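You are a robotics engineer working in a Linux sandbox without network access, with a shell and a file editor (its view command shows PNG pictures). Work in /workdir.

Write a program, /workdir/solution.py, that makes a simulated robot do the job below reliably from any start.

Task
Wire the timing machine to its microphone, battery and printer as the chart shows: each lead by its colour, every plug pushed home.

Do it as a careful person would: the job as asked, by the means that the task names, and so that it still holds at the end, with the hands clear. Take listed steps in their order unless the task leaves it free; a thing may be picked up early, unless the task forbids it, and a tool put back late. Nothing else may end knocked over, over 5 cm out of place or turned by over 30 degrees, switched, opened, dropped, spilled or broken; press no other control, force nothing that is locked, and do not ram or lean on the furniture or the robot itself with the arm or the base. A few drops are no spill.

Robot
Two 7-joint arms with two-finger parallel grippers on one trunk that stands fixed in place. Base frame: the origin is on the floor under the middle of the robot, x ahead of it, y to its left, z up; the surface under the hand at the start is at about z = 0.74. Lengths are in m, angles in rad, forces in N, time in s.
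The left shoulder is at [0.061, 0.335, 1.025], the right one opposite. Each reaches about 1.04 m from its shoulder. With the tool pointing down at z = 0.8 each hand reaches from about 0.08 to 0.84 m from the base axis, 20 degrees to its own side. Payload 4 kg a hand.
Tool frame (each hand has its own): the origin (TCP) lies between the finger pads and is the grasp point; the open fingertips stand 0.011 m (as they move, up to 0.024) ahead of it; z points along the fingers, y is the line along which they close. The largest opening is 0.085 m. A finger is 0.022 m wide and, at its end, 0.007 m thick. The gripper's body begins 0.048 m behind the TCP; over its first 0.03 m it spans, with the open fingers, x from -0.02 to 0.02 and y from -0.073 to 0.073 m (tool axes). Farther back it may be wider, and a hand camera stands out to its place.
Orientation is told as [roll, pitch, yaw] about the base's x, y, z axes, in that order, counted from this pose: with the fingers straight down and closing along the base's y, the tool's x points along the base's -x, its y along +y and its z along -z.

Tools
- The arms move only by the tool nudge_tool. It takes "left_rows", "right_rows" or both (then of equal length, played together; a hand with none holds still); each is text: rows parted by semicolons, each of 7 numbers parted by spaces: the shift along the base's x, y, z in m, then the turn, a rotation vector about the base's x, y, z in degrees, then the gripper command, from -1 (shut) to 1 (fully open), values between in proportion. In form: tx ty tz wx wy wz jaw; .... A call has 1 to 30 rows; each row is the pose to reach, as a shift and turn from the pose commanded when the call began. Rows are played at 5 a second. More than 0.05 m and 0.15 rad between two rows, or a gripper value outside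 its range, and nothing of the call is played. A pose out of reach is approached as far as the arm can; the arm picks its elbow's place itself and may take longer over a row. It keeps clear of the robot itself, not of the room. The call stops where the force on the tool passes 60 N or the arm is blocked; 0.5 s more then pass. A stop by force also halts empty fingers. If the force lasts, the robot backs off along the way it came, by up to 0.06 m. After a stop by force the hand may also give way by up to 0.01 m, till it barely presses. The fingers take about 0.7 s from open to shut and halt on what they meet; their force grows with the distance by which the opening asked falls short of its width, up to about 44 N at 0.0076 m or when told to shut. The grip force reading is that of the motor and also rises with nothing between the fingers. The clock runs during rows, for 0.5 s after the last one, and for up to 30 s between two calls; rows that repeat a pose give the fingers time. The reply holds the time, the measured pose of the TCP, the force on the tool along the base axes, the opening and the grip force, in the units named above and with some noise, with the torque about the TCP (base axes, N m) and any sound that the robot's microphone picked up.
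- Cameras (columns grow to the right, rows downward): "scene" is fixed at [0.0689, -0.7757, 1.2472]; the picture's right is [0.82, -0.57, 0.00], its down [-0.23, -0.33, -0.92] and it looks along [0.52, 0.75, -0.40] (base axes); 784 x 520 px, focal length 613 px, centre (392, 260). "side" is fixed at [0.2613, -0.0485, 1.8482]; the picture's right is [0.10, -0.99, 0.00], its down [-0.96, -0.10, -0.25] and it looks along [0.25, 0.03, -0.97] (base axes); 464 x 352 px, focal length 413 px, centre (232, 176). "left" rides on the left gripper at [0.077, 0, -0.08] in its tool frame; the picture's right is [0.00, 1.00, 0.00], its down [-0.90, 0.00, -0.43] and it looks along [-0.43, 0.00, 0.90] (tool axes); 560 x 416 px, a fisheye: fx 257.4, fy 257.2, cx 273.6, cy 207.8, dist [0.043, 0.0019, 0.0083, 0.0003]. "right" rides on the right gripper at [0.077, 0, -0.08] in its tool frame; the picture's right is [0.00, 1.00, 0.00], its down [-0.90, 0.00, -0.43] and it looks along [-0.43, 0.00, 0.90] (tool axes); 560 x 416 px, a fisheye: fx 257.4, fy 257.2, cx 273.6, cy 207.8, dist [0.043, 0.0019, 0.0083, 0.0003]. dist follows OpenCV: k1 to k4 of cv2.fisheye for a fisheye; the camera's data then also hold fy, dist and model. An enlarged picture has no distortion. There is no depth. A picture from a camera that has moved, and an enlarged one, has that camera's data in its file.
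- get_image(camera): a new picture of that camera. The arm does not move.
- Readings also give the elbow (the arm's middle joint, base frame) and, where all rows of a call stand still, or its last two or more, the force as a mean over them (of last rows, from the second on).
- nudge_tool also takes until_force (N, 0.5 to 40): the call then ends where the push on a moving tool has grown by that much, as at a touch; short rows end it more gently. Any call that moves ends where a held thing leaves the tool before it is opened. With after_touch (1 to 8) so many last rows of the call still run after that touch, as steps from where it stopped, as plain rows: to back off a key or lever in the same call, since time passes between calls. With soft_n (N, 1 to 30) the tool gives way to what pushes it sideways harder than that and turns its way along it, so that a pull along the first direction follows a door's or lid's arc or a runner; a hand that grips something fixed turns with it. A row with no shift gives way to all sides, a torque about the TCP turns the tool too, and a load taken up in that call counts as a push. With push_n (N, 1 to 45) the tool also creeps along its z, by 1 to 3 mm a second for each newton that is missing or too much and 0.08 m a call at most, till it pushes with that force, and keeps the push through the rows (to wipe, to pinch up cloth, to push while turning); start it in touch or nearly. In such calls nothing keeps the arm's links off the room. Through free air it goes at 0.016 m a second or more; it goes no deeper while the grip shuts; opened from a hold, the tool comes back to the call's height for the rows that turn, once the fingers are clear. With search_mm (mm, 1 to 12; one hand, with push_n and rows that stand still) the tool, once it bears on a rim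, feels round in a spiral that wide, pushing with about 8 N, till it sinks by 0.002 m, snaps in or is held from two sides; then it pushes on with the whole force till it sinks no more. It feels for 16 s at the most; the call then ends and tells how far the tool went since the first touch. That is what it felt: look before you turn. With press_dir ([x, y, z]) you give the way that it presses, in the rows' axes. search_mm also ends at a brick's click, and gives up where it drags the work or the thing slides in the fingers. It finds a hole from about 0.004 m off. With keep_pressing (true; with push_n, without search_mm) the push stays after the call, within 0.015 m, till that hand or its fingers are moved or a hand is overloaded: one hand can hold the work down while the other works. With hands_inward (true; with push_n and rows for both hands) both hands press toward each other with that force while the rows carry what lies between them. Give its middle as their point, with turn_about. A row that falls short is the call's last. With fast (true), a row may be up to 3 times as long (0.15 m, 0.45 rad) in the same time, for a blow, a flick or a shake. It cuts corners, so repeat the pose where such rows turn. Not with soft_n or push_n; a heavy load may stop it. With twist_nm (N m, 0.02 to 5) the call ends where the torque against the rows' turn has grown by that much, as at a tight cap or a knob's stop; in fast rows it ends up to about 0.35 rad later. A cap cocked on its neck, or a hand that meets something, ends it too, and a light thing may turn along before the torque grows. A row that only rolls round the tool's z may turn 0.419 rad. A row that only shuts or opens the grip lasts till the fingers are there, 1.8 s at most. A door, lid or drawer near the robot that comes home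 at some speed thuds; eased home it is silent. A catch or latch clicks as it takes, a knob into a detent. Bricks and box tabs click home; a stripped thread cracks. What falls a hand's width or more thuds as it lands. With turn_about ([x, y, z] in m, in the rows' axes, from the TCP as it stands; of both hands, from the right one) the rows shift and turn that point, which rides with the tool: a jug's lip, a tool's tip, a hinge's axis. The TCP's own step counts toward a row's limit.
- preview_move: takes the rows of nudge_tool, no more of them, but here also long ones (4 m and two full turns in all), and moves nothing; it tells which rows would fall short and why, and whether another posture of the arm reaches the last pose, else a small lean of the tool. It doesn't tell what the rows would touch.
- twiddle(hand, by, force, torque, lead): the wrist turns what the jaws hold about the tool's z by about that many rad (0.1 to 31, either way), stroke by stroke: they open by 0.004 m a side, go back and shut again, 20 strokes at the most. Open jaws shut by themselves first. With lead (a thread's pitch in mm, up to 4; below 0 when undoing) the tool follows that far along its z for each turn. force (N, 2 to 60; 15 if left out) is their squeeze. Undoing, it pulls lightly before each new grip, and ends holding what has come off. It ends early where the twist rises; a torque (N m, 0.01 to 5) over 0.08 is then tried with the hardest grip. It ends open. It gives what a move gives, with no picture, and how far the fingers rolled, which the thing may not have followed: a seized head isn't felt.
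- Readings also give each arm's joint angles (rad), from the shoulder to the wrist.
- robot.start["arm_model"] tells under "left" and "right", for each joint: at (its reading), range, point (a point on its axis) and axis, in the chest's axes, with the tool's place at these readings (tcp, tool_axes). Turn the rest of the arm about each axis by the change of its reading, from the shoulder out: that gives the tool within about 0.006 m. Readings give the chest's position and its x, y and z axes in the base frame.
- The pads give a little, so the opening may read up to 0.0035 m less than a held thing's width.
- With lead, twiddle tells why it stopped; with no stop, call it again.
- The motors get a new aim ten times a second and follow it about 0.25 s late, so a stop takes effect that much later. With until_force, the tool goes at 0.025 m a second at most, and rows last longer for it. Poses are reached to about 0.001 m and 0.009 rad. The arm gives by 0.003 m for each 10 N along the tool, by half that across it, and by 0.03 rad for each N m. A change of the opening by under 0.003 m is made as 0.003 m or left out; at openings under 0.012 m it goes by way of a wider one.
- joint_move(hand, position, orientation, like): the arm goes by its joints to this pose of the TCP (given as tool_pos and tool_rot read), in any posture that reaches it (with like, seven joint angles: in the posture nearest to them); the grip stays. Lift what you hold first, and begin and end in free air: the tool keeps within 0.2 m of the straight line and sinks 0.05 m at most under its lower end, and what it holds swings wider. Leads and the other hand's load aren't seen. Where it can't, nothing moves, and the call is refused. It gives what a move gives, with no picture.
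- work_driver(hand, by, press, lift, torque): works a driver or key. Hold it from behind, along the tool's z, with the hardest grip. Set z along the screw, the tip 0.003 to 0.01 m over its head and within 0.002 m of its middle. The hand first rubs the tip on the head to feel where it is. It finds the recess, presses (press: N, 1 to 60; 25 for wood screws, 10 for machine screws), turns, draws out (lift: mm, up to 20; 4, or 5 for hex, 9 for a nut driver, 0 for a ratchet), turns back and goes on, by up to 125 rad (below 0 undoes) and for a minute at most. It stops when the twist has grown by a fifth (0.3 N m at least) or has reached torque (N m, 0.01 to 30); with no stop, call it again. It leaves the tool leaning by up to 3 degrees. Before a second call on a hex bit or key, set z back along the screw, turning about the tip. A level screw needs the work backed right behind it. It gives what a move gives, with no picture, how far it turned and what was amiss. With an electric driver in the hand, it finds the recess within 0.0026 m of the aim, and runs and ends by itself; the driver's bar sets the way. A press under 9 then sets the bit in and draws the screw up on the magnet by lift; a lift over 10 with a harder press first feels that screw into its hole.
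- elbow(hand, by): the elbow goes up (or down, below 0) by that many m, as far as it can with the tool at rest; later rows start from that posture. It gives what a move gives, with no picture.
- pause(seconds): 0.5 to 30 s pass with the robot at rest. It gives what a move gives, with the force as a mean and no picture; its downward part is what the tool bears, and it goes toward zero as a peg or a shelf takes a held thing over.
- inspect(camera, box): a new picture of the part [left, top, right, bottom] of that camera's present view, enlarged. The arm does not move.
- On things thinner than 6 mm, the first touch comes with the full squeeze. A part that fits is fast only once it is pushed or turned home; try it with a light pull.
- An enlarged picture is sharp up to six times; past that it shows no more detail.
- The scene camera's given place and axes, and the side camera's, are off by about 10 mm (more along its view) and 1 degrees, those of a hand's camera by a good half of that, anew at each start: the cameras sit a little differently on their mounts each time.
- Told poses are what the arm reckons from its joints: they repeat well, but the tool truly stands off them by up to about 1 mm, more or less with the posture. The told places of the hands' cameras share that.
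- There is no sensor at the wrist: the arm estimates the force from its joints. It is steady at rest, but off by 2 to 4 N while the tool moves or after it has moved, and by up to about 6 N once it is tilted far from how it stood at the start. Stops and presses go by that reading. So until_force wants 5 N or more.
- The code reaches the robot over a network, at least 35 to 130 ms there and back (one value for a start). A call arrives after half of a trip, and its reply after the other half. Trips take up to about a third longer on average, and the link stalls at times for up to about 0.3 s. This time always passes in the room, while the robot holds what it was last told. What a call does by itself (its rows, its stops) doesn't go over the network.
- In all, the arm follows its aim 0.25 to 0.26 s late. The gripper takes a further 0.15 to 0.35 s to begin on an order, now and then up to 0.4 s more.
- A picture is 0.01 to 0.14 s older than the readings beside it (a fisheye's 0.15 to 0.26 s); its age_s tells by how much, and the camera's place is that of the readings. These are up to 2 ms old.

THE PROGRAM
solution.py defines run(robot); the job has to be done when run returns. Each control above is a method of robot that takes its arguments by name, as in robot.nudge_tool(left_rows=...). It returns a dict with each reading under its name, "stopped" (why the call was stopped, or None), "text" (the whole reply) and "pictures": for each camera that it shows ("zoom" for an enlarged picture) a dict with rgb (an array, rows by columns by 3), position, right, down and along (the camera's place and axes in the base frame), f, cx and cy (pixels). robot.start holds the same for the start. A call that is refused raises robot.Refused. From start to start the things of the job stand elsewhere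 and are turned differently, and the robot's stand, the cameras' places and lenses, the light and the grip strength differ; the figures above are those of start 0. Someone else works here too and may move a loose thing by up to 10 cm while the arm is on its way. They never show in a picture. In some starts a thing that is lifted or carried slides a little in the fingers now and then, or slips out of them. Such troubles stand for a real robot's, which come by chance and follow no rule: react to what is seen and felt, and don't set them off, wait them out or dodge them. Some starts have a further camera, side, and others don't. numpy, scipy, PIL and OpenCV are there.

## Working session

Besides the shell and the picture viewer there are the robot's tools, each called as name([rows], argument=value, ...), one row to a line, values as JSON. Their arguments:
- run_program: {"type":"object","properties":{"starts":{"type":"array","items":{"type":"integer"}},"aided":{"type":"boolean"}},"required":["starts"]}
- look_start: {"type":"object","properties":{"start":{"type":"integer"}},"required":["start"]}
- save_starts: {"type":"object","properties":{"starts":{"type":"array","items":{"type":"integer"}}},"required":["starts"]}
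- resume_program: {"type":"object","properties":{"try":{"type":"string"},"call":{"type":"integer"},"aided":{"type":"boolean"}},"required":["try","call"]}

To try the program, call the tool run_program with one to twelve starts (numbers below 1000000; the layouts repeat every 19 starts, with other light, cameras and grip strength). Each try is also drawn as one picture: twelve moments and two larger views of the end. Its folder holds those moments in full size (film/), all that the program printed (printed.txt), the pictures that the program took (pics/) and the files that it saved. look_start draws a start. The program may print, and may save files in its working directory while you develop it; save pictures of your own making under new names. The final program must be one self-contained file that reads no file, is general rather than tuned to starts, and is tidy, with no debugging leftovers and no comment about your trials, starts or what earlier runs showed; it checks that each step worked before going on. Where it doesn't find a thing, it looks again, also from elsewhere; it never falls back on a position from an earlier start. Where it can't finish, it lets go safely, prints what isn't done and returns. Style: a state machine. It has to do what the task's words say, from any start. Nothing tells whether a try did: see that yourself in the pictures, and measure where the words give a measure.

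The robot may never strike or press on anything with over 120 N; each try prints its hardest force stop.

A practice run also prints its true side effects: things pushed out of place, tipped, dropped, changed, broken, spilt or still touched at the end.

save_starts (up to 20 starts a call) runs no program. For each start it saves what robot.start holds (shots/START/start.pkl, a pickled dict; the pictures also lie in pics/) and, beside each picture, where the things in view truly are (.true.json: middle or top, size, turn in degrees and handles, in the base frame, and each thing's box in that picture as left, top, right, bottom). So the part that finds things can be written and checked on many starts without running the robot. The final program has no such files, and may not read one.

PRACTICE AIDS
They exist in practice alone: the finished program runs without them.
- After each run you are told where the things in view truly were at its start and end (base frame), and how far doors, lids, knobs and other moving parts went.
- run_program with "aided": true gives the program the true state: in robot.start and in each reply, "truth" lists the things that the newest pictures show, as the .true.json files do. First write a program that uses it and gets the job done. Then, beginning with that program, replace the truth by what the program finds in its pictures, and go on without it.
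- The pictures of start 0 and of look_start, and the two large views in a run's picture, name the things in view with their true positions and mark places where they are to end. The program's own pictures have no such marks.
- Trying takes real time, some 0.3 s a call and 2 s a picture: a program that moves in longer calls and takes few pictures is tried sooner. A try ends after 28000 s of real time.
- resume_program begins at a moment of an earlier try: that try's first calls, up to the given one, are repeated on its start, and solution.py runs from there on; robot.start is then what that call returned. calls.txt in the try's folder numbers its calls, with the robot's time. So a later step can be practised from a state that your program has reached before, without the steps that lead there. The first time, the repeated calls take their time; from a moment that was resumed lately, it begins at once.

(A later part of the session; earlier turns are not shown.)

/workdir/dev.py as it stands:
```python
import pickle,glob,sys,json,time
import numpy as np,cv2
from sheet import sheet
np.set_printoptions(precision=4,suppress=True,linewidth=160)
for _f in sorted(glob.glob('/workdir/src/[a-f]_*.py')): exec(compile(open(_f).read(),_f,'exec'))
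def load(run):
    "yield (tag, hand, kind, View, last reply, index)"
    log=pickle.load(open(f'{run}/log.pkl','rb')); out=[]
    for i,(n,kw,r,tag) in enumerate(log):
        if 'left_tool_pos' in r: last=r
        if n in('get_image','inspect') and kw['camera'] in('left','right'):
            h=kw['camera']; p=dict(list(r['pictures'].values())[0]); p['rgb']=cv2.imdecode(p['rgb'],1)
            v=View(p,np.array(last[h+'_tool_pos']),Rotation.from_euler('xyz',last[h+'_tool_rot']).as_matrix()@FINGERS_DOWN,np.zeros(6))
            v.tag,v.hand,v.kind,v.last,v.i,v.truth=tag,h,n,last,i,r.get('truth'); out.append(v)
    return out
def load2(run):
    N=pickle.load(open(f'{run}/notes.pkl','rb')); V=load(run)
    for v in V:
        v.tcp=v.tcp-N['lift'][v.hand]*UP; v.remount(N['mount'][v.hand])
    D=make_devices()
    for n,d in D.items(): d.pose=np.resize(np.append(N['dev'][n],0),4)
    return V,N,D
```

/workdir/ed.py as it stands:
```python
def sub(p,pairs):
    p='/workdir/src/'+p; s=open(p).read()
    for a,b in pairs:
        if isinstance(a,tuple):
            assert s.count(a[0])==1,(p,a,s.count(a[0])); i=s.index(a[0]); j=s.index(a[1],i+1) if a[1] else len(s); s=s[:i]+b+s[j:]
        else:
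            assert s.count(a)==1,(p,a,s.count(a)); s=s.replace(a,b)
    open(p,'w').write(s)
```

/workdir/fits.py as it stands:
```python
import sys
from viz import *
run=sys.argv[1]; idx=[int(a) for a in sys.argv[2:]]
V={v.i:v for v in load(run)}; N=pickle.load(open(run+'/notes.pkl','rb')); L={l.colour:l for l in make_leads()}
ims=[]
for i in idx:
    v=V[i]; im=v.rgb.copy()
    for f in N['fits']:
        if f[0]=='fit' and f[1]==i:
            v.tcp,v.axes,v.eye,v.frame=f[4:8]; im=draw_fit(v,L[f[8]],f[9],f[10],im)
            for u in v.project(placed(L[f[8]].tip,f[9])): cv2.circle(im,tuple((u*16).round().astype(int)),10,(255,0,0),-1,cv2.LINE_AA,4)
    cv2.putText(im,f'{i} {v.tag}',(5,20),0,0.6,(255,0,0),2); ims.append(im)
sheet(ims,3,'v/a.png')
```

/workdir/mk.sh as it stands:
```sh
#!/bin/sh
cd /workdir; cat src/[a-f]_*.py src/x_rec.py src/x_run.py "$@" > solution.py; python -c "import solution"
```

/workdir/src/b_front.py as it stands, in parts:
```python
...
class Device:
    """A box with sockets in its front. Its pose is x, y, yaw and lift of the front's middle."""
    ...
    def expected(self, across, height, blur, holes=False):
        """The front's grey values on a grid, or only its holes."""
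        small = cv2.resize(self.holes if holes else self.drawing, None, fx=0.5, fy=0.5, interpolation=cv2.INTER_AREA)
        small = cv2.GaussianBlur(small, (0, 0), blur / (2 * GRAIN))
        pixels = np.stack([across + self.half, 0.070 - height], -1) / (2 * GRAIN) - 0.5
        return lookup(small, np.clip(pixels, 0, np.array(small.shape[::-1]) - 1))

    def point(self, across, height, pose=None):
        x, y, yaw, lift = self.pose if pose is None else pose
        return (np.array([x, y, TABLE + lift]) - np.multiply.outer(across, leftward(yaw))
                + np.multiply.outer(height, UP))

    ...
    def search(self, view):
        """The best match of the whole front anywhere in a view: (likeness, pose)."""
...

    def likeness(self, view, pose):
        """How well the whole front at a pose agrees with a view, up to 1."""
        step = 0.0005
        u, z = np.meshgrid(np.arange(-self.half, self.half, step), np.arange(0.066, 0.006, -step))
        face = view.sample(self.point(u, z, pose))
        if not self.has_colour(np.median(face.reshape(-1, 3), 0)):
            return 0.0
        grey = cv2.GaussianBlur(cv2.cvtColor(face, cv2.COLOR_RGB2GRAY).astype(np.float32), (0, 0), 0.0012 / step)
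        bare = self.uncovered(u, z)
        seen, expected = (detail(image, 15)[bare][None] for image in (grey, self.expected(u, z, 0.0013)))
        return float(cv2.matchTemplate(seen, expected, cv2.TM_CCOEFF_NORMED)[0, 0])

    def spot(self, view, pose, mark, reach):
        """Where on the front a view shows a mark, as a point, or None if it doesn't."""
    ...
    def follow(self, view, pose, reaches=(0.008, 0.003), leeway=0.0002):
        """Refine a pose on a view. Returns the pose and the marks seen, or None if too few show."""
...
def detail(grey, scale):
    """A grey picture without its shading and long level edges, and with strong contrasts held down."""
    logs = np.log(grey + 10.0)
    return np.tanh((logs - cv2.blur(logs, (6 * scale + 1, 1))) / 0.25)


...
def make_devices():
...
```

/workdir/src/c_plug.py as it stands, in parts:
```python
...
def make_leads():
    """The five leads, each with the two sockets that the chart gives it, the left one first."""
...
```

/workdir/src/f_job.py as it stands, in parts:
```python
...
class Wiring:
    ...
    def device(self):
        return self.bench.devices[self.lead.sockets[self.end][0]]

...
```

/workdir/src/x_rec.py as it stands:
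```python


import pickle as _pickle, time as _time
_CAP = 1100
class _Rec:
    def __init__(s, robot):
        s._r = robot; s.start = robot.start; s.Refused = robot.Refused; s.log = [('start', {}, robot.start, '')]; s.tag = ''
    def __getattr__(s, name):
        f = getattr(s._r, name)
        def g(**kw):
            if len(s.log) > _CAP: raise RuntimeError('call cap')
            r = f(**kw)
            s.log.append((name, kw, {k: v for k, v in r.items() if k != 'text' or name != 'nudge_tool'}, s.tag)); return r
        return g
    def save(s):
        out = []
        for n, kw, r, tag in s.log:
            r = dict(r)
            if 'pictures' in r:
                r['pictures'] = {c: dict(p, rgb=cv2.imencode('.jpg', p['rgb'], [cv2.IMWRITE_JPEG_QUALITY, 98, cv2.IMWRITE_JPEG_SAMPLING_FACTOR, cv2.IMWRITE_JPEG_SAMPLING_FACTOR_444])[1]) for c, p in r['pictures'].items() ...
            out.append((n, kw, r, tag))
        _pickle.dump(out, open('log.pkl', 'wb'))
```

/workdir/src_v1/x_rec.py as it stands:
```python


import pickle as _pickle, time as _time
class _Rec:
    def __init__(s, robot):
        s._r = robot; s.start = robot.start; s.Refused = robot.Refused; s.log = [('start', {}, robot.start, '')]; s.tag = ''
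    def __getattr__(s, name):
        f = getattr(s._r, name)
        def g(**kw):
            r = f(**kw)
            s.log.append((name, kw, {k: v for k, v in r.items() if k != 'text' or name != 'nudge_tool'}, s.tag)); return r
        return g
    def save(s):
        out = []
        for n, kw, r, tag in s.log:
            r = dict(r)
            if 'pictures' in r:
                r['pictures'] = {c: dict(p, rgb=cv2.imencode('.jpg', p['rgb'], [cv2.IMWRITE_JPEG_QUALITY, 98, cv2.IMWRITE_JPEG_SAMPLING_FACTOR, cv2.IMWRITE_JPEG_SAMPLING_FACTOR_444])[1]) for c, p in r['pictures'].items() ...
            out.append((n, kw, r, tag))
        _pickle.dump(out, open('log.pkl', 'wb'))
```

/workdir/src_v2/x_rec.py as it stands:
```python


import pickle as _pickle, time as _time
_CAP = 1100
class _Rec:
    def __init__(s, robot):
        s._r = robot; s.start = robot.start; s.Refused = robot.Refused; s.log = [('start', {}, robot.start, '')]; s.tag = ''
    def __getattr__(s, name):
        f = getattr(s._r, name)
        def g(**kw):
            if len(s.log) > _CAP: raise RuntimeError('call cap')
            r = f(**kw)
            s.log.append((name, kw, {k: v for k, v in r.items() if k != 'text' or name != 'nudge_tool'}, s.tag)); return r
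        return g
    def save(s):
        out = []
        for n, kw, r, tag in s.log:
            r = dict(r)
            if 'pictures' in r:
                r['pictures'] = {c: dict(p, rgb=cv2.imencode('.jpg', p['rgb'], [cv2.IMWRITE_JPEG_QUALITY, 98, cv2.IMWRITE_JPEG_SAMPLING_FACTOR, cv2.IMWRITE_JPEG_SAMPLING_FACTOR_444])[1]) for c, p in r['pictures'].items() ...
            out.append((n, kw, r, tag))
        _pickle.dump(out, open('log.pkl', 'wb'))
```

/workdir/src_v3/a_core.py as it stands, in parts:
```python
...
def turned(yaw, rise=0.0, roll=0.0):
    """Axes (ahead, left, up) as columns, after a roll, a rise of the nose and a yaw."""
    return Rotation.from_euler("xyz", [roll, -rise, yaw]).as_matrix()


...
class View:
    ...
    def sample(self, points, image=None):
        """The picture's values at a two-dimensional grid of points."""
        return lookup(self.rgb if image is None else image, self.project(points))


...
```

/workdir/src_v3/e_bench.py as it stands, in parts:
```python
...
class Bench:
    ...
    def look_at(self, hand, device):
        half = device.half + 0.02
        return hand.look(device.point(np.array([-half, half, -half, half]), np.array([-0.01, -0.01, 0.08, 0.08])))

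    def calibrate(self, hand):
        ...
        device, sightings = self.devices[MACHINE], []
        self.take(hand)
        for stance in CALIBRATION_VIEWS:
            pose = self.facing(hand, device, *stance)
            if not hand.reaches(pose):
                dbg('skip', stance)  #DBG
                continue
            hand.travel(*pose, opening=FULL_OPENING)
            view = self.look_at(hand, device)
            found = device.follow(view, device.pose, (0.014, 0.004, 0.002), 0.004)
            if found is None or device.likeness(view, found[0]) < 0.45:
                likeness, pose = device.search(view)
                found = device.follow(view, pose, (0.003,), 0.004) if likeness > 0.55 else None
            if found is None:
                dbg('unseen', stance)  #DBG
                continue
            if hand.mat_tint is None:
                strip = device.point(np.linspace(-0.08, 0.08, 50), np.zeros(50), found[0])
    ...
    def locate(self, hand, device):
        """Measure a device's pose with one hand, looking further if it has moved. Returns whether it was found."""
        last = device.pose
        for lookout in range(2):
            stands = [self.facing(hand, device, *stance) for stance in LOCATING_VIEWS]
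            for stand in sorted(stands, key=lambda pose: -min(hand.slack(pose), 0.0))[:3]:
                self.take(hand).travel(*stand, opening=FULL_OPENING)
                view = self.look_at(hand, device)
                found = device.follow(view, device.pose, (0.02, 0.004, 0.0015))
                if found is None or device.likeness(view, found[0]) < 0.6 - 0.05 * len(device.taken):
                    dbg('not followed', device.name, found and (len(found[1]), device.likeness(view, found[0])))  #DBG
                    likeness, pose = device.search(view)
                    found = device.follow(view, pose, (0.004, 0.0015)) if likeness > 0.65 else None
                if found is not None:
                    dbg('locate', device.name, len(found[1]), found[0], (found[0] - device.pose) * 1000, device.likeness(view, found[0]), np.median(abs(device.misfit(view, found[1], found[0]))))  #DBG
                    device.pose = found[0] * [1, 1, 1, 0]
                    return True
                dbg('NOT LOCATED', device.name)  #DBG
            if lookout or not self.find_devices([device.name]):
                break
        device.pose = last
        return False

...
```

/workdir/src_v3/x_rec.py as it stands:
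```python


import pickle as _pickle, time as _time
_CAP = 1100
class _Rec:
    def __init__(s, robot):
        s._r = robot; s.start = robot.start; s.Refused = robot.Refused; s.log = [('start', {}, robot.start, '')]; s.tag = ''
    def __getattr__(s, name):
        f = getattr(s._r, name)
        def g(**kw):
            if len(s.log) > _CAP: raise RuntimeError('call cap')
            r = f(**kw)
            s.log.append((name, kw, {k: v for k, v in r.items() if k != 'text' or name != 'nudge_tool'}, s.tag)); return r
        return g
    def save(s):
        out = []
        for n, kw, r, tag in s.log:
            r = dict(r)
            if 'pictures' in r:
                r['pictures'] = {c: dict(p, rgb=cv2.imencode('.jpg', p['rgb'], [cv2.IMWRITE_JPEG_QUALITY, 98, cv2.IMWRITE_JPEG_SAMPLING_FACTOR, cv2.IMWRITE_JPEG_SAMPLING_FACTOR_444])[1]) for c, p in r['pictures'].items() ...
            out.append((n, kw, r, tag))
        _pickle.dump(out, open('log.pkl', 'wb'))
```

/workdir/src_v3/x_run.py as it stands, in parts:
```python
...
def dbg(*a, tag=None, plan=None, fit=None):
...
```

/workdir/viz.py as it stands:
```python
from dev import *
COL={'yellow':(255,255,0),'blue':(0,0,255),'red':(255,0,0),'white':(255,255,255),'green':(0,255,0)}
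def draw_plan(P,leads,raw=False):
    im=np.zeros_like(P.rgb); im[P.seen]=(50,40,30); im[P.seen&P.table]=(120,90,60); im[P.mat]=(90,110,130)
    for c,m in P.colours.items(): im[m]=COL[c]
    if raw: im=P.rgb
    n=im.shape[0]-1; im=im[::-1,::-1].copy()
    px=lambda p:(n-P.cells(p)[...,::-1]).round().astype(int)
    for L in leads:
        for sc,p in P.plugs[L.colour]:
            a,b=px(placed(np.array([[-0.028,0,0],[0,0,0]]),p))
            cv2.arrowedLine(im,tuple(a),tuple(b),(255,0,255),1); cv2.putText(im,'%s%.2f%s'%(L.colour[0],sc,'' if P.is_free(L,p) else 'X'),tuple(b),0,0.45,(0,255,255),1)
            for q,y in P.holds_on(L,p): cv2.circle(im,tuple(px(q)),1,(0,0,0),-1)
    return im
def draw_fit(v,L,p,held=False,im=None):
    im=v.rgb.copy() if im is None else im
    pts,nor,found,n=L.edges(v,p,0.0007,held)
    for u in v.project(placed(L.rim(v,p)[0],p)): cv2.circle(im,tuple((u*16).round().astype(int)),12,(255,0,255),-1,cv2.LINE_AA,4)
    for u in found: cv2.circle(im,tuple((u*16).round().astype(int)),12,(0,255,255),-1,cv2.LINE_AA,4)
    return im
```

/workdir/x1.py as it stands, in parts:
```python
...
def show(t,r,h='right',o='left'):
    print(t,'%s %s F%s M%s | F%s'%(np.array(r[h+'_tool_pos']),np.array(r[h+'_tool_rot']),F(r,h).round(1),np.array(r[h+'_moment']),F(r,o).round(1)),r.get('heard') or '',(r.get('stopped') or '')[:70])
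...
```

View /workdir/v/a.png

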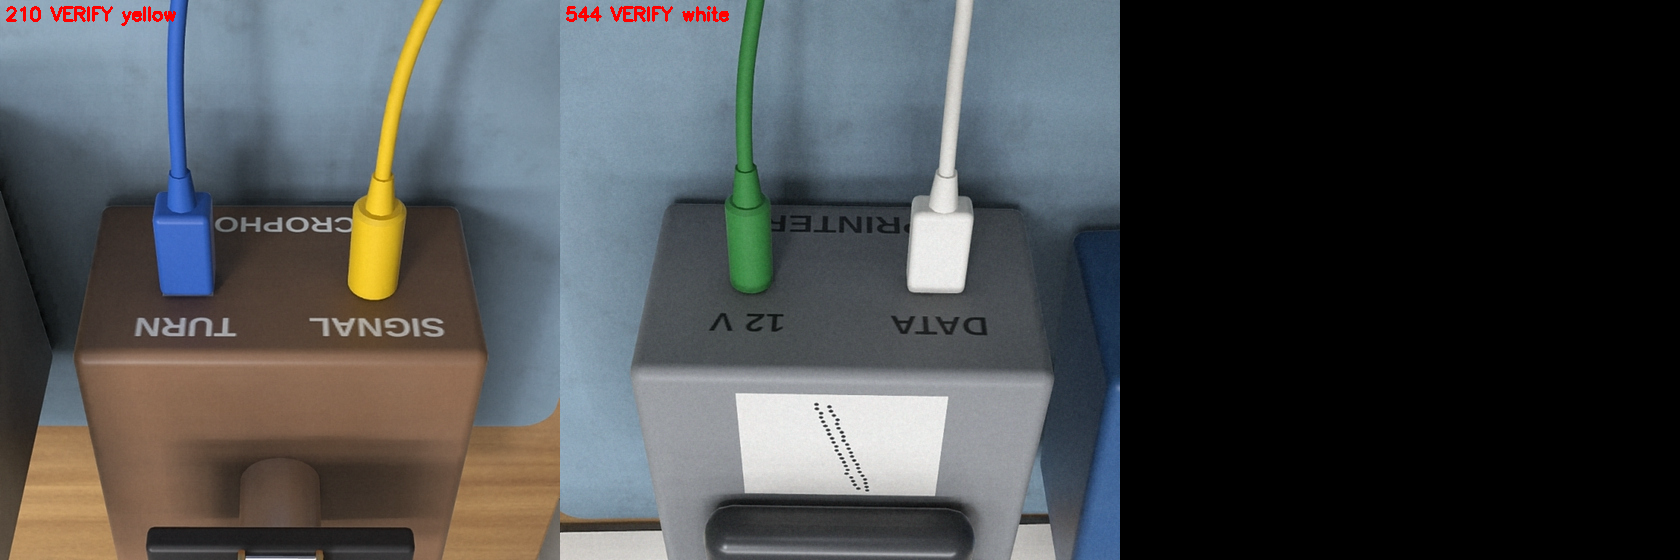

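```bash
cd /workdir && python3 - <<'E'
from ed import sub
sub('b_front.py',[
('''        seen, expected = (detail(image, 15)[bare][None] for image in (grey, self.expected(u, z, 0.0013)))
''','''        seen, expected = (detail(np.where(bare, image, np.median(image[bare])), 15)[bare][None]
                          for image in (grey, self.expected(u, z, 0.0013)))
'''),
('''    def likeness(self, view, pose):''','''    def find_again(self, view):
        """The front's pose in a view, sought near where it stood and then anywhere; None if it doesn't show."""
        for ahead, aside in product((0.0, 0.015, -0.015, 0.03, -0.03, 0.045, 0.06), (0.0, 0.025, -0.025)):
            guess = self.pose + [*(turned(self.pose[2]) @ [ahead, aside, 0.0]), 0.0]
            found = self.follow(view, guess, (0.015, 0.004, 0.0015))
            if found is not None and self.likeness(view, found[0]) > 0.6:
                return found[0]
        likeness, pose = self.search(view)
        found = self.follow(view, pose, (0.004, 0.0015)) if likeness > 0.65 else None
        return None if found is None else found[0]

    def likeness(self, view, pose):'''),
])
sub('e_bench.py',[
(('''                view = self.look_at(hand, device)
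                found = device.follow(view, device.pose, (0.02''','''                dbg('NOT LOCATED'''),'''                pose = device.find_again(self.look_at(hand, device))
                if pose is not None:
                    dbg('locate', device.name, 0, pose, (pose - device.pose) * 1000)  #DBG
                    device.pose = pose * [1, 1, 1, 0]
                    return True
'''),
])
E
cat > t43.py <<'E'
from viz import *
import re
rng=np.random.default_rng(0); n=ok=0; lks=[]; ts=[]
for run in sys.argv[1:]:
    V,N,D=load2(run); V={v.i:v for v in V}; L={l.colour:l for l in make_leads()}
    for l in open(run+'/dbg.txt'):
        m=re.match(r'(\d+) == RELEASE (\w+) (\d)',l)
        if m: nm,lab=L[m[2]].sockets[int(m[3])]; D[nm].taken.add(lab)
        m=re.match(r'(\d+) locate ([a-z ]+) \d+ \[([^\]]*)\]',l)
        if m:
            d=D[m[2]]; p=np.array(m[3].split(),float); v=V[int(m[1])]; lks.append(round(d.likeness(v,p),2))
            for big in (0,1):
                d.pose=p+big*np.array([rng.uniform(-.05,.02),rng.uniform(-.03,.03),rng.uniform(-.15,.15),0]); e=d.pose-p
                t=time.time(); q=d.find_again(v); ts.append(time.time()-t); good=q is not None and np.hypot(*(q-p)[:2])<0.0015 and abs(q-p)[2]<0.02; n+=1; ok+=good
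                if not good: print(run[-11:],m[1],m[2],len(d.taken),e,None if q is None else q-p)
print(ok,n,sorted(lks)[:8],np.percentile(ts,[25,50,90,100]))
E
python3 t43.py runs/016_start12 runs/016_start9 & python3 t43.py runs/016_start3 runs/014_start17; wait
cat > t44.py <<'E'
from viz import *
import re
# start-up search on the lookouts
for run in sys.argv[1:]:
    N=pickle.load(open(run+'/notes.pkl','rb')); V={v.i:v for v in load(run)}; D=make_devices(); out=[]
    for l in open(run+'/dbg.txt'):
        m=re.match(r'(\d+) search \S+ ([a-z ]+) (\S+) ',l)
        if m and int(m[1])<40:
            lk,q=D[m[2]].search(V[int(m[1])]); out.append('%s %.2f>%.2f'%(m[2][:3],float(m[3]),lk))
    print(run[-11:],out)
E
python3 t44.py runs/016_start12 runs/016_start9 runs/011_start3 & python3 t44.py runs/016_start3 runs/014_start17 runs/014_start0; wait
```

```text
120 120 [0.76, 0.77, 0.81, 0.83, 0.84, 0.85, 0.9, 0.91] [0.07   0.1269 0.3678 2.1465]
150 150 [0.86, 0.86, 0.87, 0.88, 0.88, 0.89, 0.9, 0.9] [0.0843 0.1435 0.4584 2.3166]
/016_start3 ['mic 0.00>0.00', 'tim 0.96>0.96', 'bat 0.93>0.93', 'pri 0.57>0.57', 'mic 0.97>0.97', 'pri 0.55>0.55', 'pri 0.95>0.95']
014_start17 ['mic 0.88>0.88', 'tim 0.97>0.97', 'bat 0.00>0.00', 'pri 0.54>0.54', 'bat 0.00>0.00', 'pri 0.00>0.00', 'bat 0.95>0.95', 'pri 0.95>0.95']
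/014_start0 ['mic 0.97>0.97', 'tim 0.96>0.96', 'bat 0.00>0.00', 'pri 0.55>0.55', 'bat 0.00>0.00', 'pri 0.00>0.00', 'bat 0.93>0.92', 'pri 0.95>0.95']
016_start12 ['mic 0.92>0.92', 'tim 0.97>0.97', 'bat 0.00>0.00', 'pri 0.00>0.53', 'bat 0.00>0.00', 'pri 0.00>0.00', 'bat 0.94>0.94', 'pri 0.00>0.96', 'pri 0.00>0.54', 'pri 0.35>0.35', 'pri 0.96>0.96']
/016_start9 ['mic 0.89>0.89', 'tim 0.95>0.95', 'bat 0.70>0.70', 'pri 0.55>0.55', 'pri 0.00>0.00', 'pri 0.93>0.93']
/011_start3 ['mic 0.00>0.00', 'tim 0.95>0.95', 'bat 0.92>0.92', 'pri 0.57>0.57', 'mic 0.97>0.97', 'pri 0.55>0.55', 'pri 0.96>0.96']
```

```bash
cd /workdir && ./mk.sh && rm -rf src_v4 && cp -r src src_v4
```

```text
(no output)
```

run_program(starts=[20,21,26,29,33,37])

```text
start 20: the program ran to its end; ended at 1079 s after 655 calls; force stops 0; side effects: none; picture: runs/019_start20/film.png
truly, at the start (base frame, m): yellow lead middle [0.324, 0.349, 0.743]; yellow plug middle [0.44, 0.363, 0.746], turned -104.0 degrees; yellow plug middle [0.419, 0.282, 0.746], turned -104.0 degrees; blue lead middle [0.407, 0.191, 0.743]; blue plug middle [0.506, 0.247, 0.746], turned -82.0 degrees; blue plug middle [0.517, 0.163, 0.746], turned -82.0 degrees; red lead middle [0.397, 0.037, 0.743]; red plug middle [0.494, 0.095, 0.746], turned -81.0 degrees; red plug middle [0.507, 0.012, 0.746], turned -81.0 degrees; white lead middle [0.337, -0.112, 0.744]; white plug middle [0.411, -0.028, 0.745], turned -63.0 degrees; white plug middle [0.448, -0.103, 0.745], turned -65.0 degrees; green lead middle [0.395, -0.181, 0.743]; green plug middle [0.506, -0.176, 0.746], turned -110.0 degrees; green plug middle [0.479, -0.256, 0.746], turned -110.0 degrees; microphone stand middle [0.615, 0.337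, 0.797], turned -92.0 degrees
truly, at the end (base frame, m): yellow lead middle [0.46, 0.288, 0.765]; yellow plug middle [0.556, 0.365, 0.78], turned -92.0 degrees; yellow plug middle [0.569, 0.221, 0.78], turned -85.0 degrees; blue lead middle [0.455, 0.236, 0.76]; blue plug middle [0.545, 0.313, 0.78], turned -91.0 degrees; blue plug middle [0.565, 0.171, 0.78], turned -86.0 degrees; red lead middle [0.472, 0.049, 0.76]; red plug middle [0.568, 0.121, 0.78], turned -84.0 degrees; red plug middle [0.576, -0.013, 0.78], turned -92.0 degrees; white lead middle [0.483, -0.048, 0.764]; white plug middle [0.572, 0.071, 0.78], turned -84.0 degrees; white plug middle [0.564, -0.165, 0.78], turned -91.0 degrees; green lead middle [0.472, -0.137, 0.761]; green plug middle [0.575, -0.065, 0.78], turned -91.0 degrees; green plug middle [0.564, -0.217, 0.78], turned -91.0 degrees; microphone stand middle [0.615, 0.337, 0.797], turned -92.0 degrees
All ten plugs are home.

start 21: the program ran to its end; ended at 88 s after 40 calls; force stops 0; side effects: none; picture: runs/019_start21/film.png
truly, at the start (base frame, m): yellow lead middle [0.265, 0.433, 0.743]; yellow plug middle [0.378, 0.461, 0.746], turned -98.0 degrees; yellow plug middle [0.367, 0.377, 0.746], turned -98.0 degrees; blue lead middle [0.27, 0.236, 0.743]; blue plug middle [0.375, 0.279, 0.746], turned -90.0 degrees; blue plug middle [0.376, 0.195, 0.746], turned -90.0 degrees; red lead middle [0.292, 0.126, 0.744]; red plug middle [0.402, 0.152, 0.746], turned -98.0 degrees; red plug middle [0.39, 0.069, 0.746], turned -98.0 degrees; white lead middle [0.273, 0.076, 0.743]; white plug middle [0.38, 0.111, 0.745], turned -94.0 degrees; white plug middle [0.374, 0.027, 0.745], turned -94.0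 degrees; green lead middle [0.26, -0.133, 0.743]; green plug middle [0.364, -0.091, 0.746], turned -90.0 degrees; green plug middle [0.364, -0.175, 0.746], turned -90.0 degrees; battery pack middle [0.55, -0.004, 0.775], turned -95.0 degrees
truly, at the end (base frame, m): yellow lead middle [0.265, 0.433, 0.743]; yellow plug middle [0.378, 0.461, 0.746], turned -98.0 degrees; yellow plug middle [0.367, 0.377, 0.746], turned -98.0 degrees; blue lead middle [0.27, 0.236, 0.743]; blue plug middle [0.375, 0.279, 0.746], turned -90.0 degrees; blue plug middle [0.376, 0.195, 0.746], turned -90.0 degrees; red lead middle [0.292, 0.126, 0.744]; red plug middle [0.402, 0.152, 0.746], turned -98.0 degrees; red plug middle [0.39, 0.069, 0.746], turned -98.0 degrees; white lead middle [0.273, 0.076, 0.743]; white plug middle [0.38, 0.111, 0.745], turned -94.0 degrees; white plug middle [0.374, 0.027, 0.745], turned -94.0 degrees; green lead middle [0.26, -0.133, 0.743]; green plug middle [0.364, -0.091, 0.746], turned -90.0 degrees; green plug middle [0.364, -0.175, 0.746], turned -90.0 degrees; microphone stand middle [0.546, 0.37, 0.797], turned -94.0 degrees
Stopped: a device was not found.
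Not done: yellow lead at microphone SIGNAL; yellow lead at timing machine SIGNAL; blue lead at microphone TURN; blue lead at timing machine TURN; red lead at timing machine 12 V; red lead at battery OUT 1; white lead at timing machine DATA; white lead at printer DATA; green lead at battery OUT 2; green lead at printer 12 V.

start 26: the program ran to its end; ended at 1067 s after 665 calls; force stops 0; side effects: none; picture: runs/019_start26/film.png
truly, at the start (base frame, m): yellow lead middle [0.32, 0.332, 0.743]; yellow plug middle [0.383, 0.429, 0.746], turned -55.0 degrees; yellow plug middle [0.432, 0.36, 0.746], turned -54.0 degrees; blue lead middle [0.317, 0.217, 0.743]; blue plug middle [0.398, 0.297, 0.746], turned -67.0 degrees; blue plug middle [0.431, 0.22, 0.746], turned -67.0 degrees; red lead middle [0.318, 0.116, 0.743]; red plug middle [0.422, 0.158, 0.746], turned -90.0 degrees; red plug middle [0.422, 0.074, 0.746], turned -90.0 degrees; white lead middle [0.386, 0.043, 0.744]; white plug middle [0.49, 0.07, 0.745], turned -94.0 degrees; white plug middle [0.484, -0.013, 0.745], turned -94.0 degrees; green lead middle [0.25, -0.073, 0.742]; green plug middle [0.346, -0.016, 0.746], turned -82.0 degrees; green plug middle [0.359, -0.099, 0.746], turned -82.0 degrees; microphone stand middle [0.571, 0.385, 0.797], turned -80.0 degrees
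truly, at the end (base frame, m): yellow lead middle [0.395, 0.335, 0.763]; yellow plug middle [0.499, 0.41, 0.78], turned -80.0 degrees; yellow plug middle [0.498, 0.272, 0.78], turned -89.0 degrees; blue lead middle [0.395, 0.282, 0.76]; blue plug middle [0.499, 0.357, 0.78], turned -80.0 degrees; blue plug middle [0.491, 0.222, 0.78], turned -89.0 degrees; red lead middle [0.415, 0.093, 0.761]; red plug middle [0.49, 0.171, 0.78], turned -88.0 degrees; red plug middle [0.534, 0.032, 0.78], turned -96.0 degrees; white lead middle [0.434, -0.001, 0.764]; white plug middle [0.491, 0.12, 0.779], turned -84.0 degrees; white plug middle [0.547, -0.109, 0.78], turned -95.0 degrees; green lead middle [0.438, -0.09, 0.76]; green plug middle [0.529, -0.02, 0.78], turned -96.0 degrees; green plug middle [0.544, -0.161, 0.78], turned -94.0 degrees; microphone stand middle [0.562, 0.394, 0.797], turned -80.0 degrees
All ten plugs are home.

start 29: the program ran to its end; ended at 1091 s after 694 calls; force stops 0; side effects: none; picture: runs/019_start29/film.png
truly, at the start (base frame, m): yellow lead middle [0.442, 0.278, 0.743]; yellow plug middle [0.545, 0.332, 0.746], turned -84.0 degrees; yellow plug middle [0.555, 0.248, 0.746], turned -84.0 degrees; blue lead middle [0.392, 0.107, 0.743]; blue plug middle [0.5, 0.144, 0.746], turned -93.0 degrees; blue plug middle [0.496, 0.06, 0.746], turned -93.0 degrees; red lead middle [0.385, -0.085, 0.744]; red plug middle [0.465, -0.008, 0.746], turned -63.0 degrees; red plug middle [0.492, -0.067, 0.746], turned -62.0 degrees; white lead middle [0.403, -0.163, 0.743]; white plug middle [0.512, -0.151, 0.745], turned -107.0 degrees; white plug middle [0.493, -0.23, 0.745], turned -105.0 degrees; green lead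 middle [0.307, -0.166, 0.742]; green plug middle [0.418, -0.162, 0.746], turned -105.0 degrees; green plug middle [0.391, -0.243, 0.746], turned -116.0 degrees; timing machine middle [0.644, 0.045, 0.811], turned -83.0 degrees
truly, at the end (base frame, m): yellow lead middle [0.49, 0.188, 0.763]; yellow plug middle [0.605, 0.258, 0.78], turned -91.0 degrees; yellow plug middle [0.578, 0.113, 0.78], turned -83.0 degrees; blue lead middle [0.486, 0.137, 0.761]; blue plug middle [0.595, 0.206, 0.78], turned -91.0 degrees; blue plug middle [0.575, 0.063, 0.78], turned -84.0 degrees; red lead middle [0.467, -0.055, 0.76]; red plug middle [0.579, 0.012, 0.78], turned -83.0 degrees; red plug middle [0.551, -0.125, 0.779], turned -85.0 degrees; white lead middle [0.489, -0.148, 0.767]; white plug middle [0.585, -0.037, 0.78], turned -83.0 degrees; white plug middle [0.571, -0.259, 0.78], turned -92.0 degrees; green lead middle [0.464, -0.25, 0.761]; green plug middle [0.557, -0.177, 0.78], turned -84.0 degrees; green plug middle [0.57, -0.311, 0.78], turned -92.0 degrees; strip printer middle [0.645, -0.287, 0.787], turned -92.0 degrees
All ten plugs are home.

start 33: the program ran to its end; ended at 1085 s after 662 calls; force stops 0; side effects: none; picture: runs/019_start33/film.png
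truly, at the start (base frame, m): yellow lead middle [0.448, 0.383, 0.743]; yellow plug middle [0.56, 0.35, 0.746], turned -127.0 degrees; yellow plug middle [0.509, 0.284, 0.746], turned -127.0 degrees; blue lead middle [0.437, 0.158, 0.743]; blue plug middle [0.544, 0.198, 0.746], turned -91.0 degrees; blue plug middle [0.542, 0.114, 0.746], turned -91.0 degrees; red lead middle [0.403, 0.118, 0.744]; red plug middle [0.51, 0.151, 0.746], turned -94.0 degrees; red plug middle [0.505, 0.066, 0.746], turned -97.0 degrees; white lead middle [0.447, -0.122, 0.743]; white plug middle [0.549, -0.076, 0.745], turned -88.0 degrees; white plug middle [0.552, -0.16, 0.745], turned -88.0 degrees; green lead middle [0.319, -0.154, 0.737]; green plug middle [0.43, -0.137, 0.746], turned -103.0 degrees; green plug middle [0.41, -0.218, 0.746], turned -104.0 degrees; timing machine middle [0.683, 0.098, 0.811], turned -86.0 degrees
truly, at the end (base frame, m): yellow lead middle [0.529, 0.246, 0.763]; yellow plug middle [0.64, 0.325, 0.78], turned -84.0 degrees; yellow plug middle [0.62, 0.169, 0.78], turned -87.0 degrees; blue lead middle [0.526, 0.196, 0.761]; blue plug middle [0.637, 0.272, 0.78], turned -84.0 degrees; blue plug middle [0.614, 0.119, 0.78], turned -88.0 degrees; red lead middle [0.52, -0.006, 0.761]; red plug middle [0.615, 0.069, 0.78], turned -86.0 degrees; red plug middle [0.623, -0.076, 0.78], turned -93.0 degrees; white lead middle [0.54, -0.099, 0.761]; white plug middle [0.618, 0.018, 0.78], turned -84.0 degrees; white plug middle [0.633, -0.214, 0.78], turned -98.0 degrees; green lead middle [0.526, -0.194, 0.761]; green plug middle [0.621, -0.128, 0.78], turned -92.0 degrees; green plug middle [0.628, -0.266, 0.78], turned -97.0 degrees; microphone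 stand middle [0.703, 0.305, 0.797], turned -84.0 degrees
All ten plugs are home.

start 37: the program ran to its end; ended at 1341 s after 808 calls; force stops 0; side effects: none; picture: runs/019_start37/film.png
truly, at the start (base frame, m): yellow lead middle [0.338, 0.336, 0.743]; yellow plug middle [0.446, 0.38, 0.746], turned -89.0 degrees; yellow plug middle [0.447, 0.296, 0.746], turned -89.0 degrees; blue lead middle [0.36, 0.16, 0.743]; blue plug middle [0.459, 0.218, 0.746], turned -81.0 degrees; blue plug middle [0.471, 0.135, 0.746], turned -81.0 degrees; red lead middle [0.378, 0.062, 0.743]; red plug middle [0.484, 0.1, 0.746], turned -92.0 degrees; red plug middle [0.481, 0.016, 0.746], turned -92.0 degrees; white lead middle [0.394, -0.052, 0.743]; white plug middle [0.505, -0.033, 0.745], turned -103.0 degrees; white plug middle [0.487, -0.115, 0.745], turned -103.0 degrees; green lead middle [0.309, -0.117, 0.742]; green plug middle [0.418, -0.142, 0.746], turned -125.0 degrees; green plug middle [0.37, -0.211, 0.746], turned -125.0 degrees; microphone stand middle [0.694, 0.336, 0.797], turned -76.0 degrees
truly, at the end (base frame, m): yellow lead middle [0.519, 0.305, 0.763]; yellow plug middle [0.639, 0.367, 0.78], turned -95.0 degrees; yellow plug middle [0.592, 0.213, 0.78], turned -85.0 degrees; blue lead middle [0.51, 0.248, 0.76]; blue plug middle [0.626, 0.316, 0.78], turned -94.0 degrees; blue plug middle [0.588, 0.162, 0.78], turned -86.0 degrees; red lead middle [0.47, 0.047, 0.76]; red plug middle [0.591, 0.112, 0.78], turned -85.0 degrees; red plug middle [0.542, -0.028, 0.779], turned -85.0 degrees; white lead middle [0.488, -0.052, 0.77]; white plug middle [0.595, 0.062, 0.78], turned -85.0 degrees; white plug middle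 [0.55, -0.173, 0.78], turned -87.0 degrees; green lead middle [0.452, -0.158, 0.76]; green plug middle [0.547, -0.079, 0.779], turned -85.0 degrees; green plug middle [0.554, -0.225, 0.78], turned -87.0 degrees; black seal ring middle [0.61, -0.651, 0.758], turned -90.0 degrees
All ten plugs are home.
```

```bash
cd /workdir; cut -c1-120 runs/019_start21/dbg.txt; python3 fits.py runs/019_start21 $(grep search runs/019_start21/dbg.txt | cut -d' ' -f1 | uniq | head -9)
```

```text
0 == PREPARE None None None
6 search 0.1200 microphone 0.0000 None
6 search 0.1200 timing machine 0.9500 [0.477 0.187 0.015 0.002]
6 search 0.1200 battery 0.8900 [ 0.484  0.001 -0.09   0.002]
6 search 0.1200 printer 0.5400 [ 0.483  0.19   0.012 -0.005]
8 search 0.3000 microphone 0.9500 [ 0.483  0.374 -0.064  0.003]
8 search 0.3000 printer 0.5200 [ 0.485  0.183  0.012 -0.007]
12 search -0.2000 printer 0.0000 None
16 search 0.1000 printer 0.5400 [ 0.486  0.191  0.009 -0.004]
18 search 0.2000 printer 0.5400 [ 0.488  0.186  0.013 -0.005]
22 search -0.1000 printer 0.0000 None
24 search -0.3600 printer 0.0000 None
28 search 0.2000 printer 0.0000 None
32 search -0.2000 printer 0.0000 None
36 search 0.4600 printer 0.0000 None
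38 search -0.0200 printer 0.0000 None
38 == FINISH None None None
```

View /workdir/v/a.png

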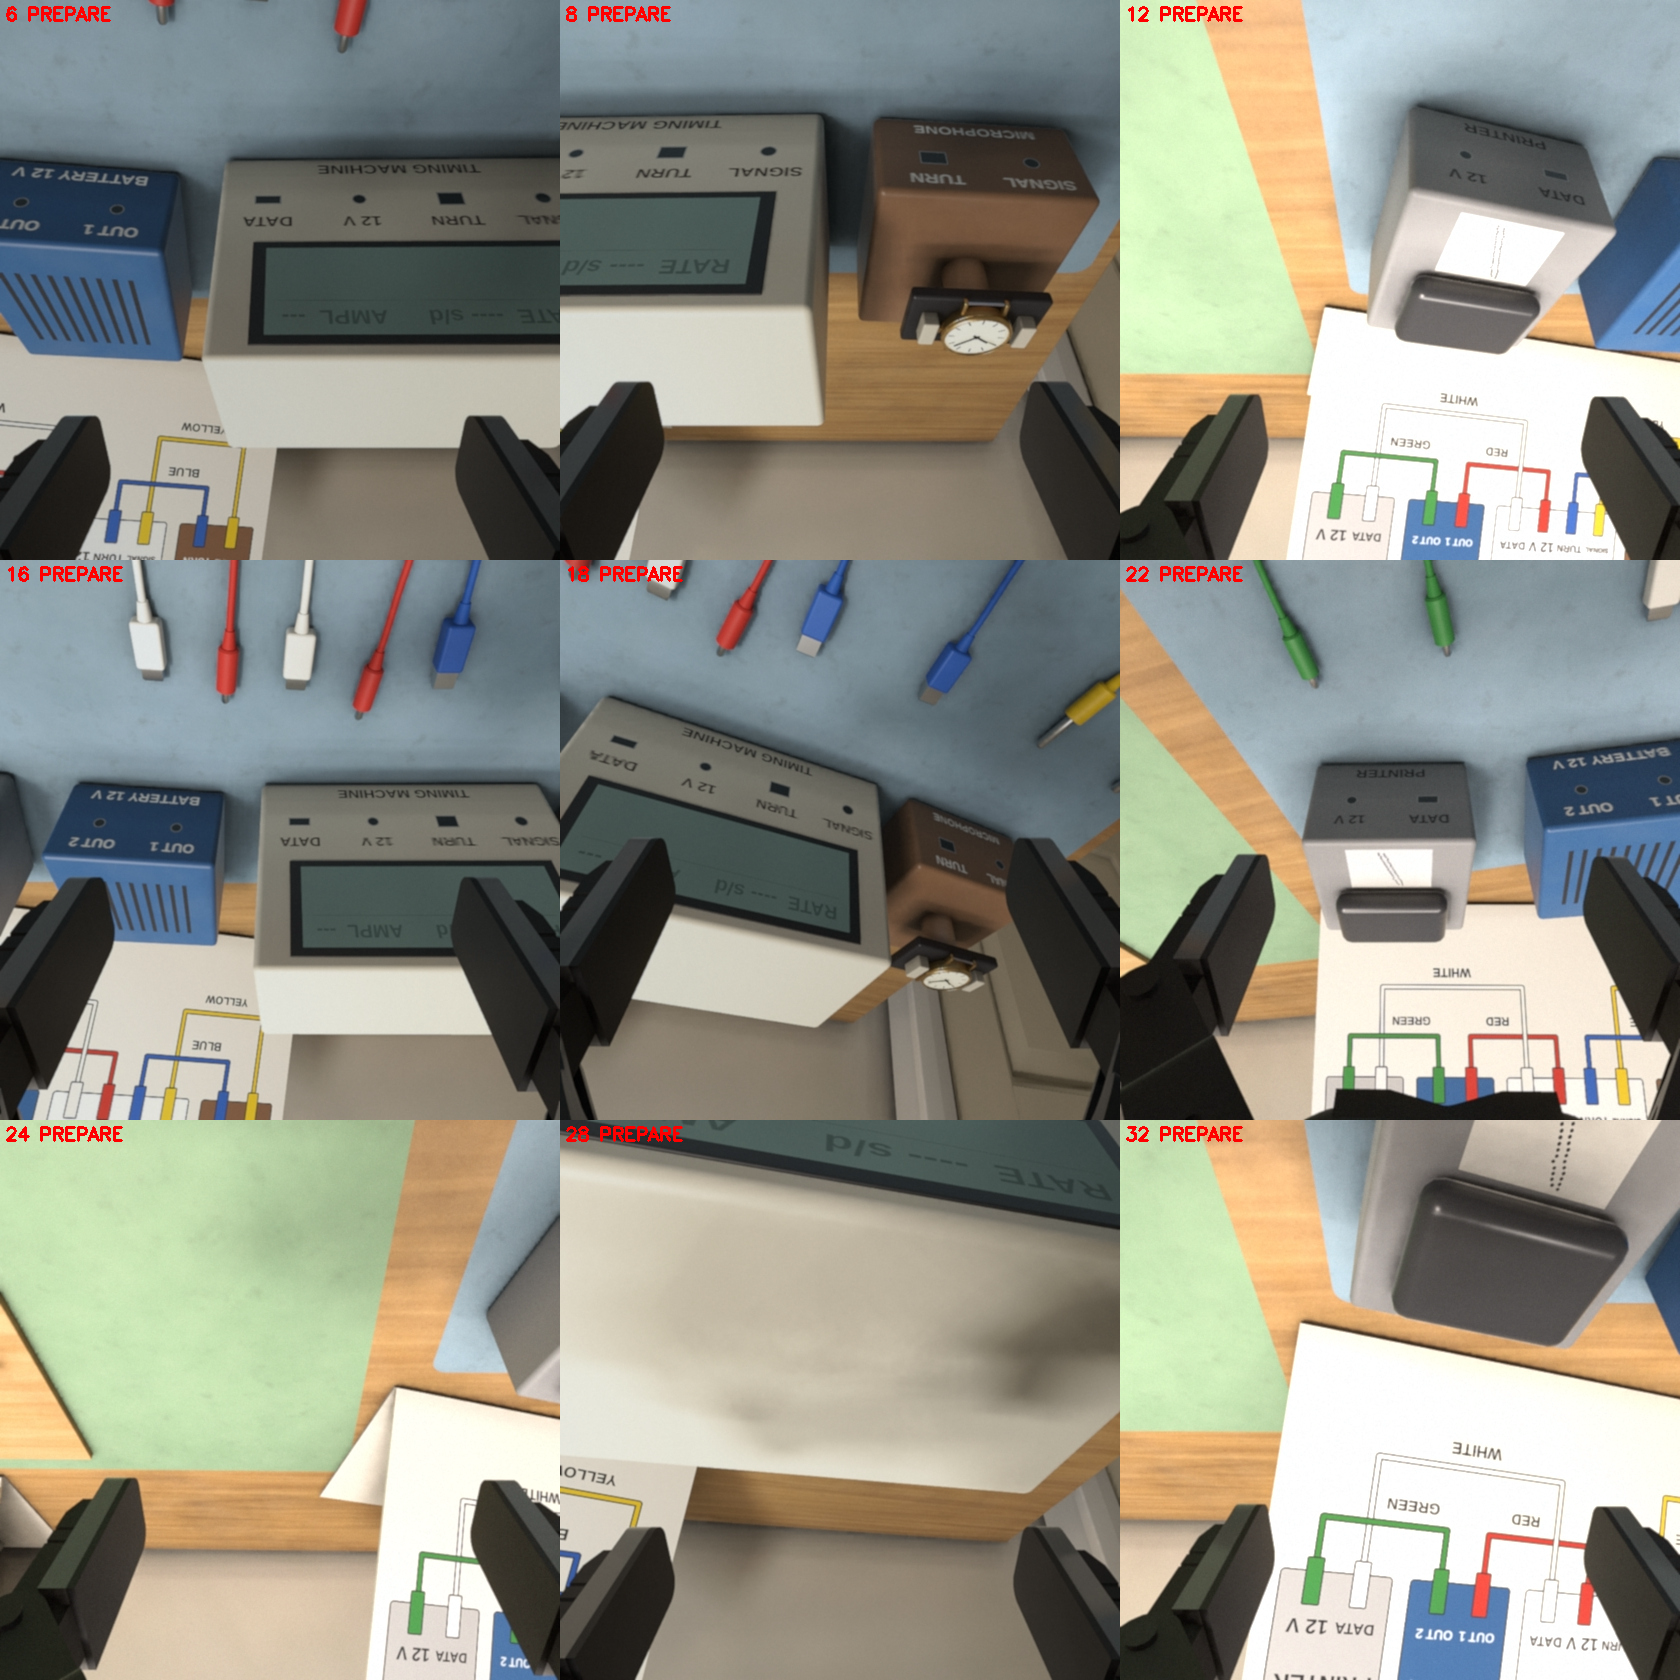

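```bash
cd /workdir && cat > t45.py <<'E'
from viz import *
import re
of=Device.follow
run='runs/019_start21'; V={v.i:v for v in load(run)}; d=make_devices()['printer']
for i in (12,22):
    v=V[i]; best=(0,None)
    for x in np.arange(0.46,0.54,0.01):
      for y in np.arange(-0.18,-0.10,0.01):
        for yaw in (-0.3,-0.15,0):
            r=d.follow(v,np.array([x,y,yaw,0]),leeway=0.004)
            if r and d.likeness(v,r[0])>best[0]: best=(d.likeness(v,r[0]),r[0],len(r[1]))
    print(i,best,[ (d.spot(v,best[1],m,0.003) is not None,round(d.score,2)) for m in d.marks]); p=best[1]
    def f(s,view,pose,*a,**k):
        r=of(s,view,pose,*a,**k); print('   ',((pose-p)*1000).round()[:3],r and len(r[1]),end=''); return r
    Device.follow=f; d.search(v); Device.follow=of; print()
    u,z=np.meshgrid(np.arange(-0.06,0.06,0.0003),np.arange(0.075,0,-0.0003)); im=v.sample(d.point(u,z,p)); print(np.percentile(im[30:220,40:360].mean(-1),[1,5,50]))
E
python3 t45.py
```

```text
12 (0.9137638211250305, array([ 0.462 , -0.1402, -0.2493, -0.0058]), 5) [(True, 0.98), (True, 0.95), (True, 0.98), (True, 0.92), (True, 0.87)]
    [ 403. -260.  449.] None    [ 394. -257.  592.] None    [410. 206. 449.] None    [ 411. -262.  306.] None    [406. 205. 306.] None    [414. 208. 592.] None    [415. 207. 735.] None    [ 418. -264.  164.] None    [395. 201. 164.] None    [418. 208. 878.] None    [ 425. -266.   21.] None    [ 414. -259. -551.] None
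[48.3333 57.6667 81.3333]
22 (0.9572272896766663, array([ 0.4653, -0.1394, -0.2598, -0.0088]), 5) [(True, 0.99), (True, 0.97), (True, 0.99), (True, 0.91), (True, 0.88)]
    [  90. -157.  603.] None    [ 105. -167.  460.] None    [ 192.  159. -255.] None    [   8. -134. -397.] None    [111. 114. 603.] None    [   5. -129. -540.] None    [  12. -135. -255.] None    [  37. -139.  460.] None    [ 202.  161. -112.] None    [  93.  115. -112.] None    [-23.  74.  31.] None    [ 187.  160. -397.] None
[41.6667 53.3333 77.6667]
```

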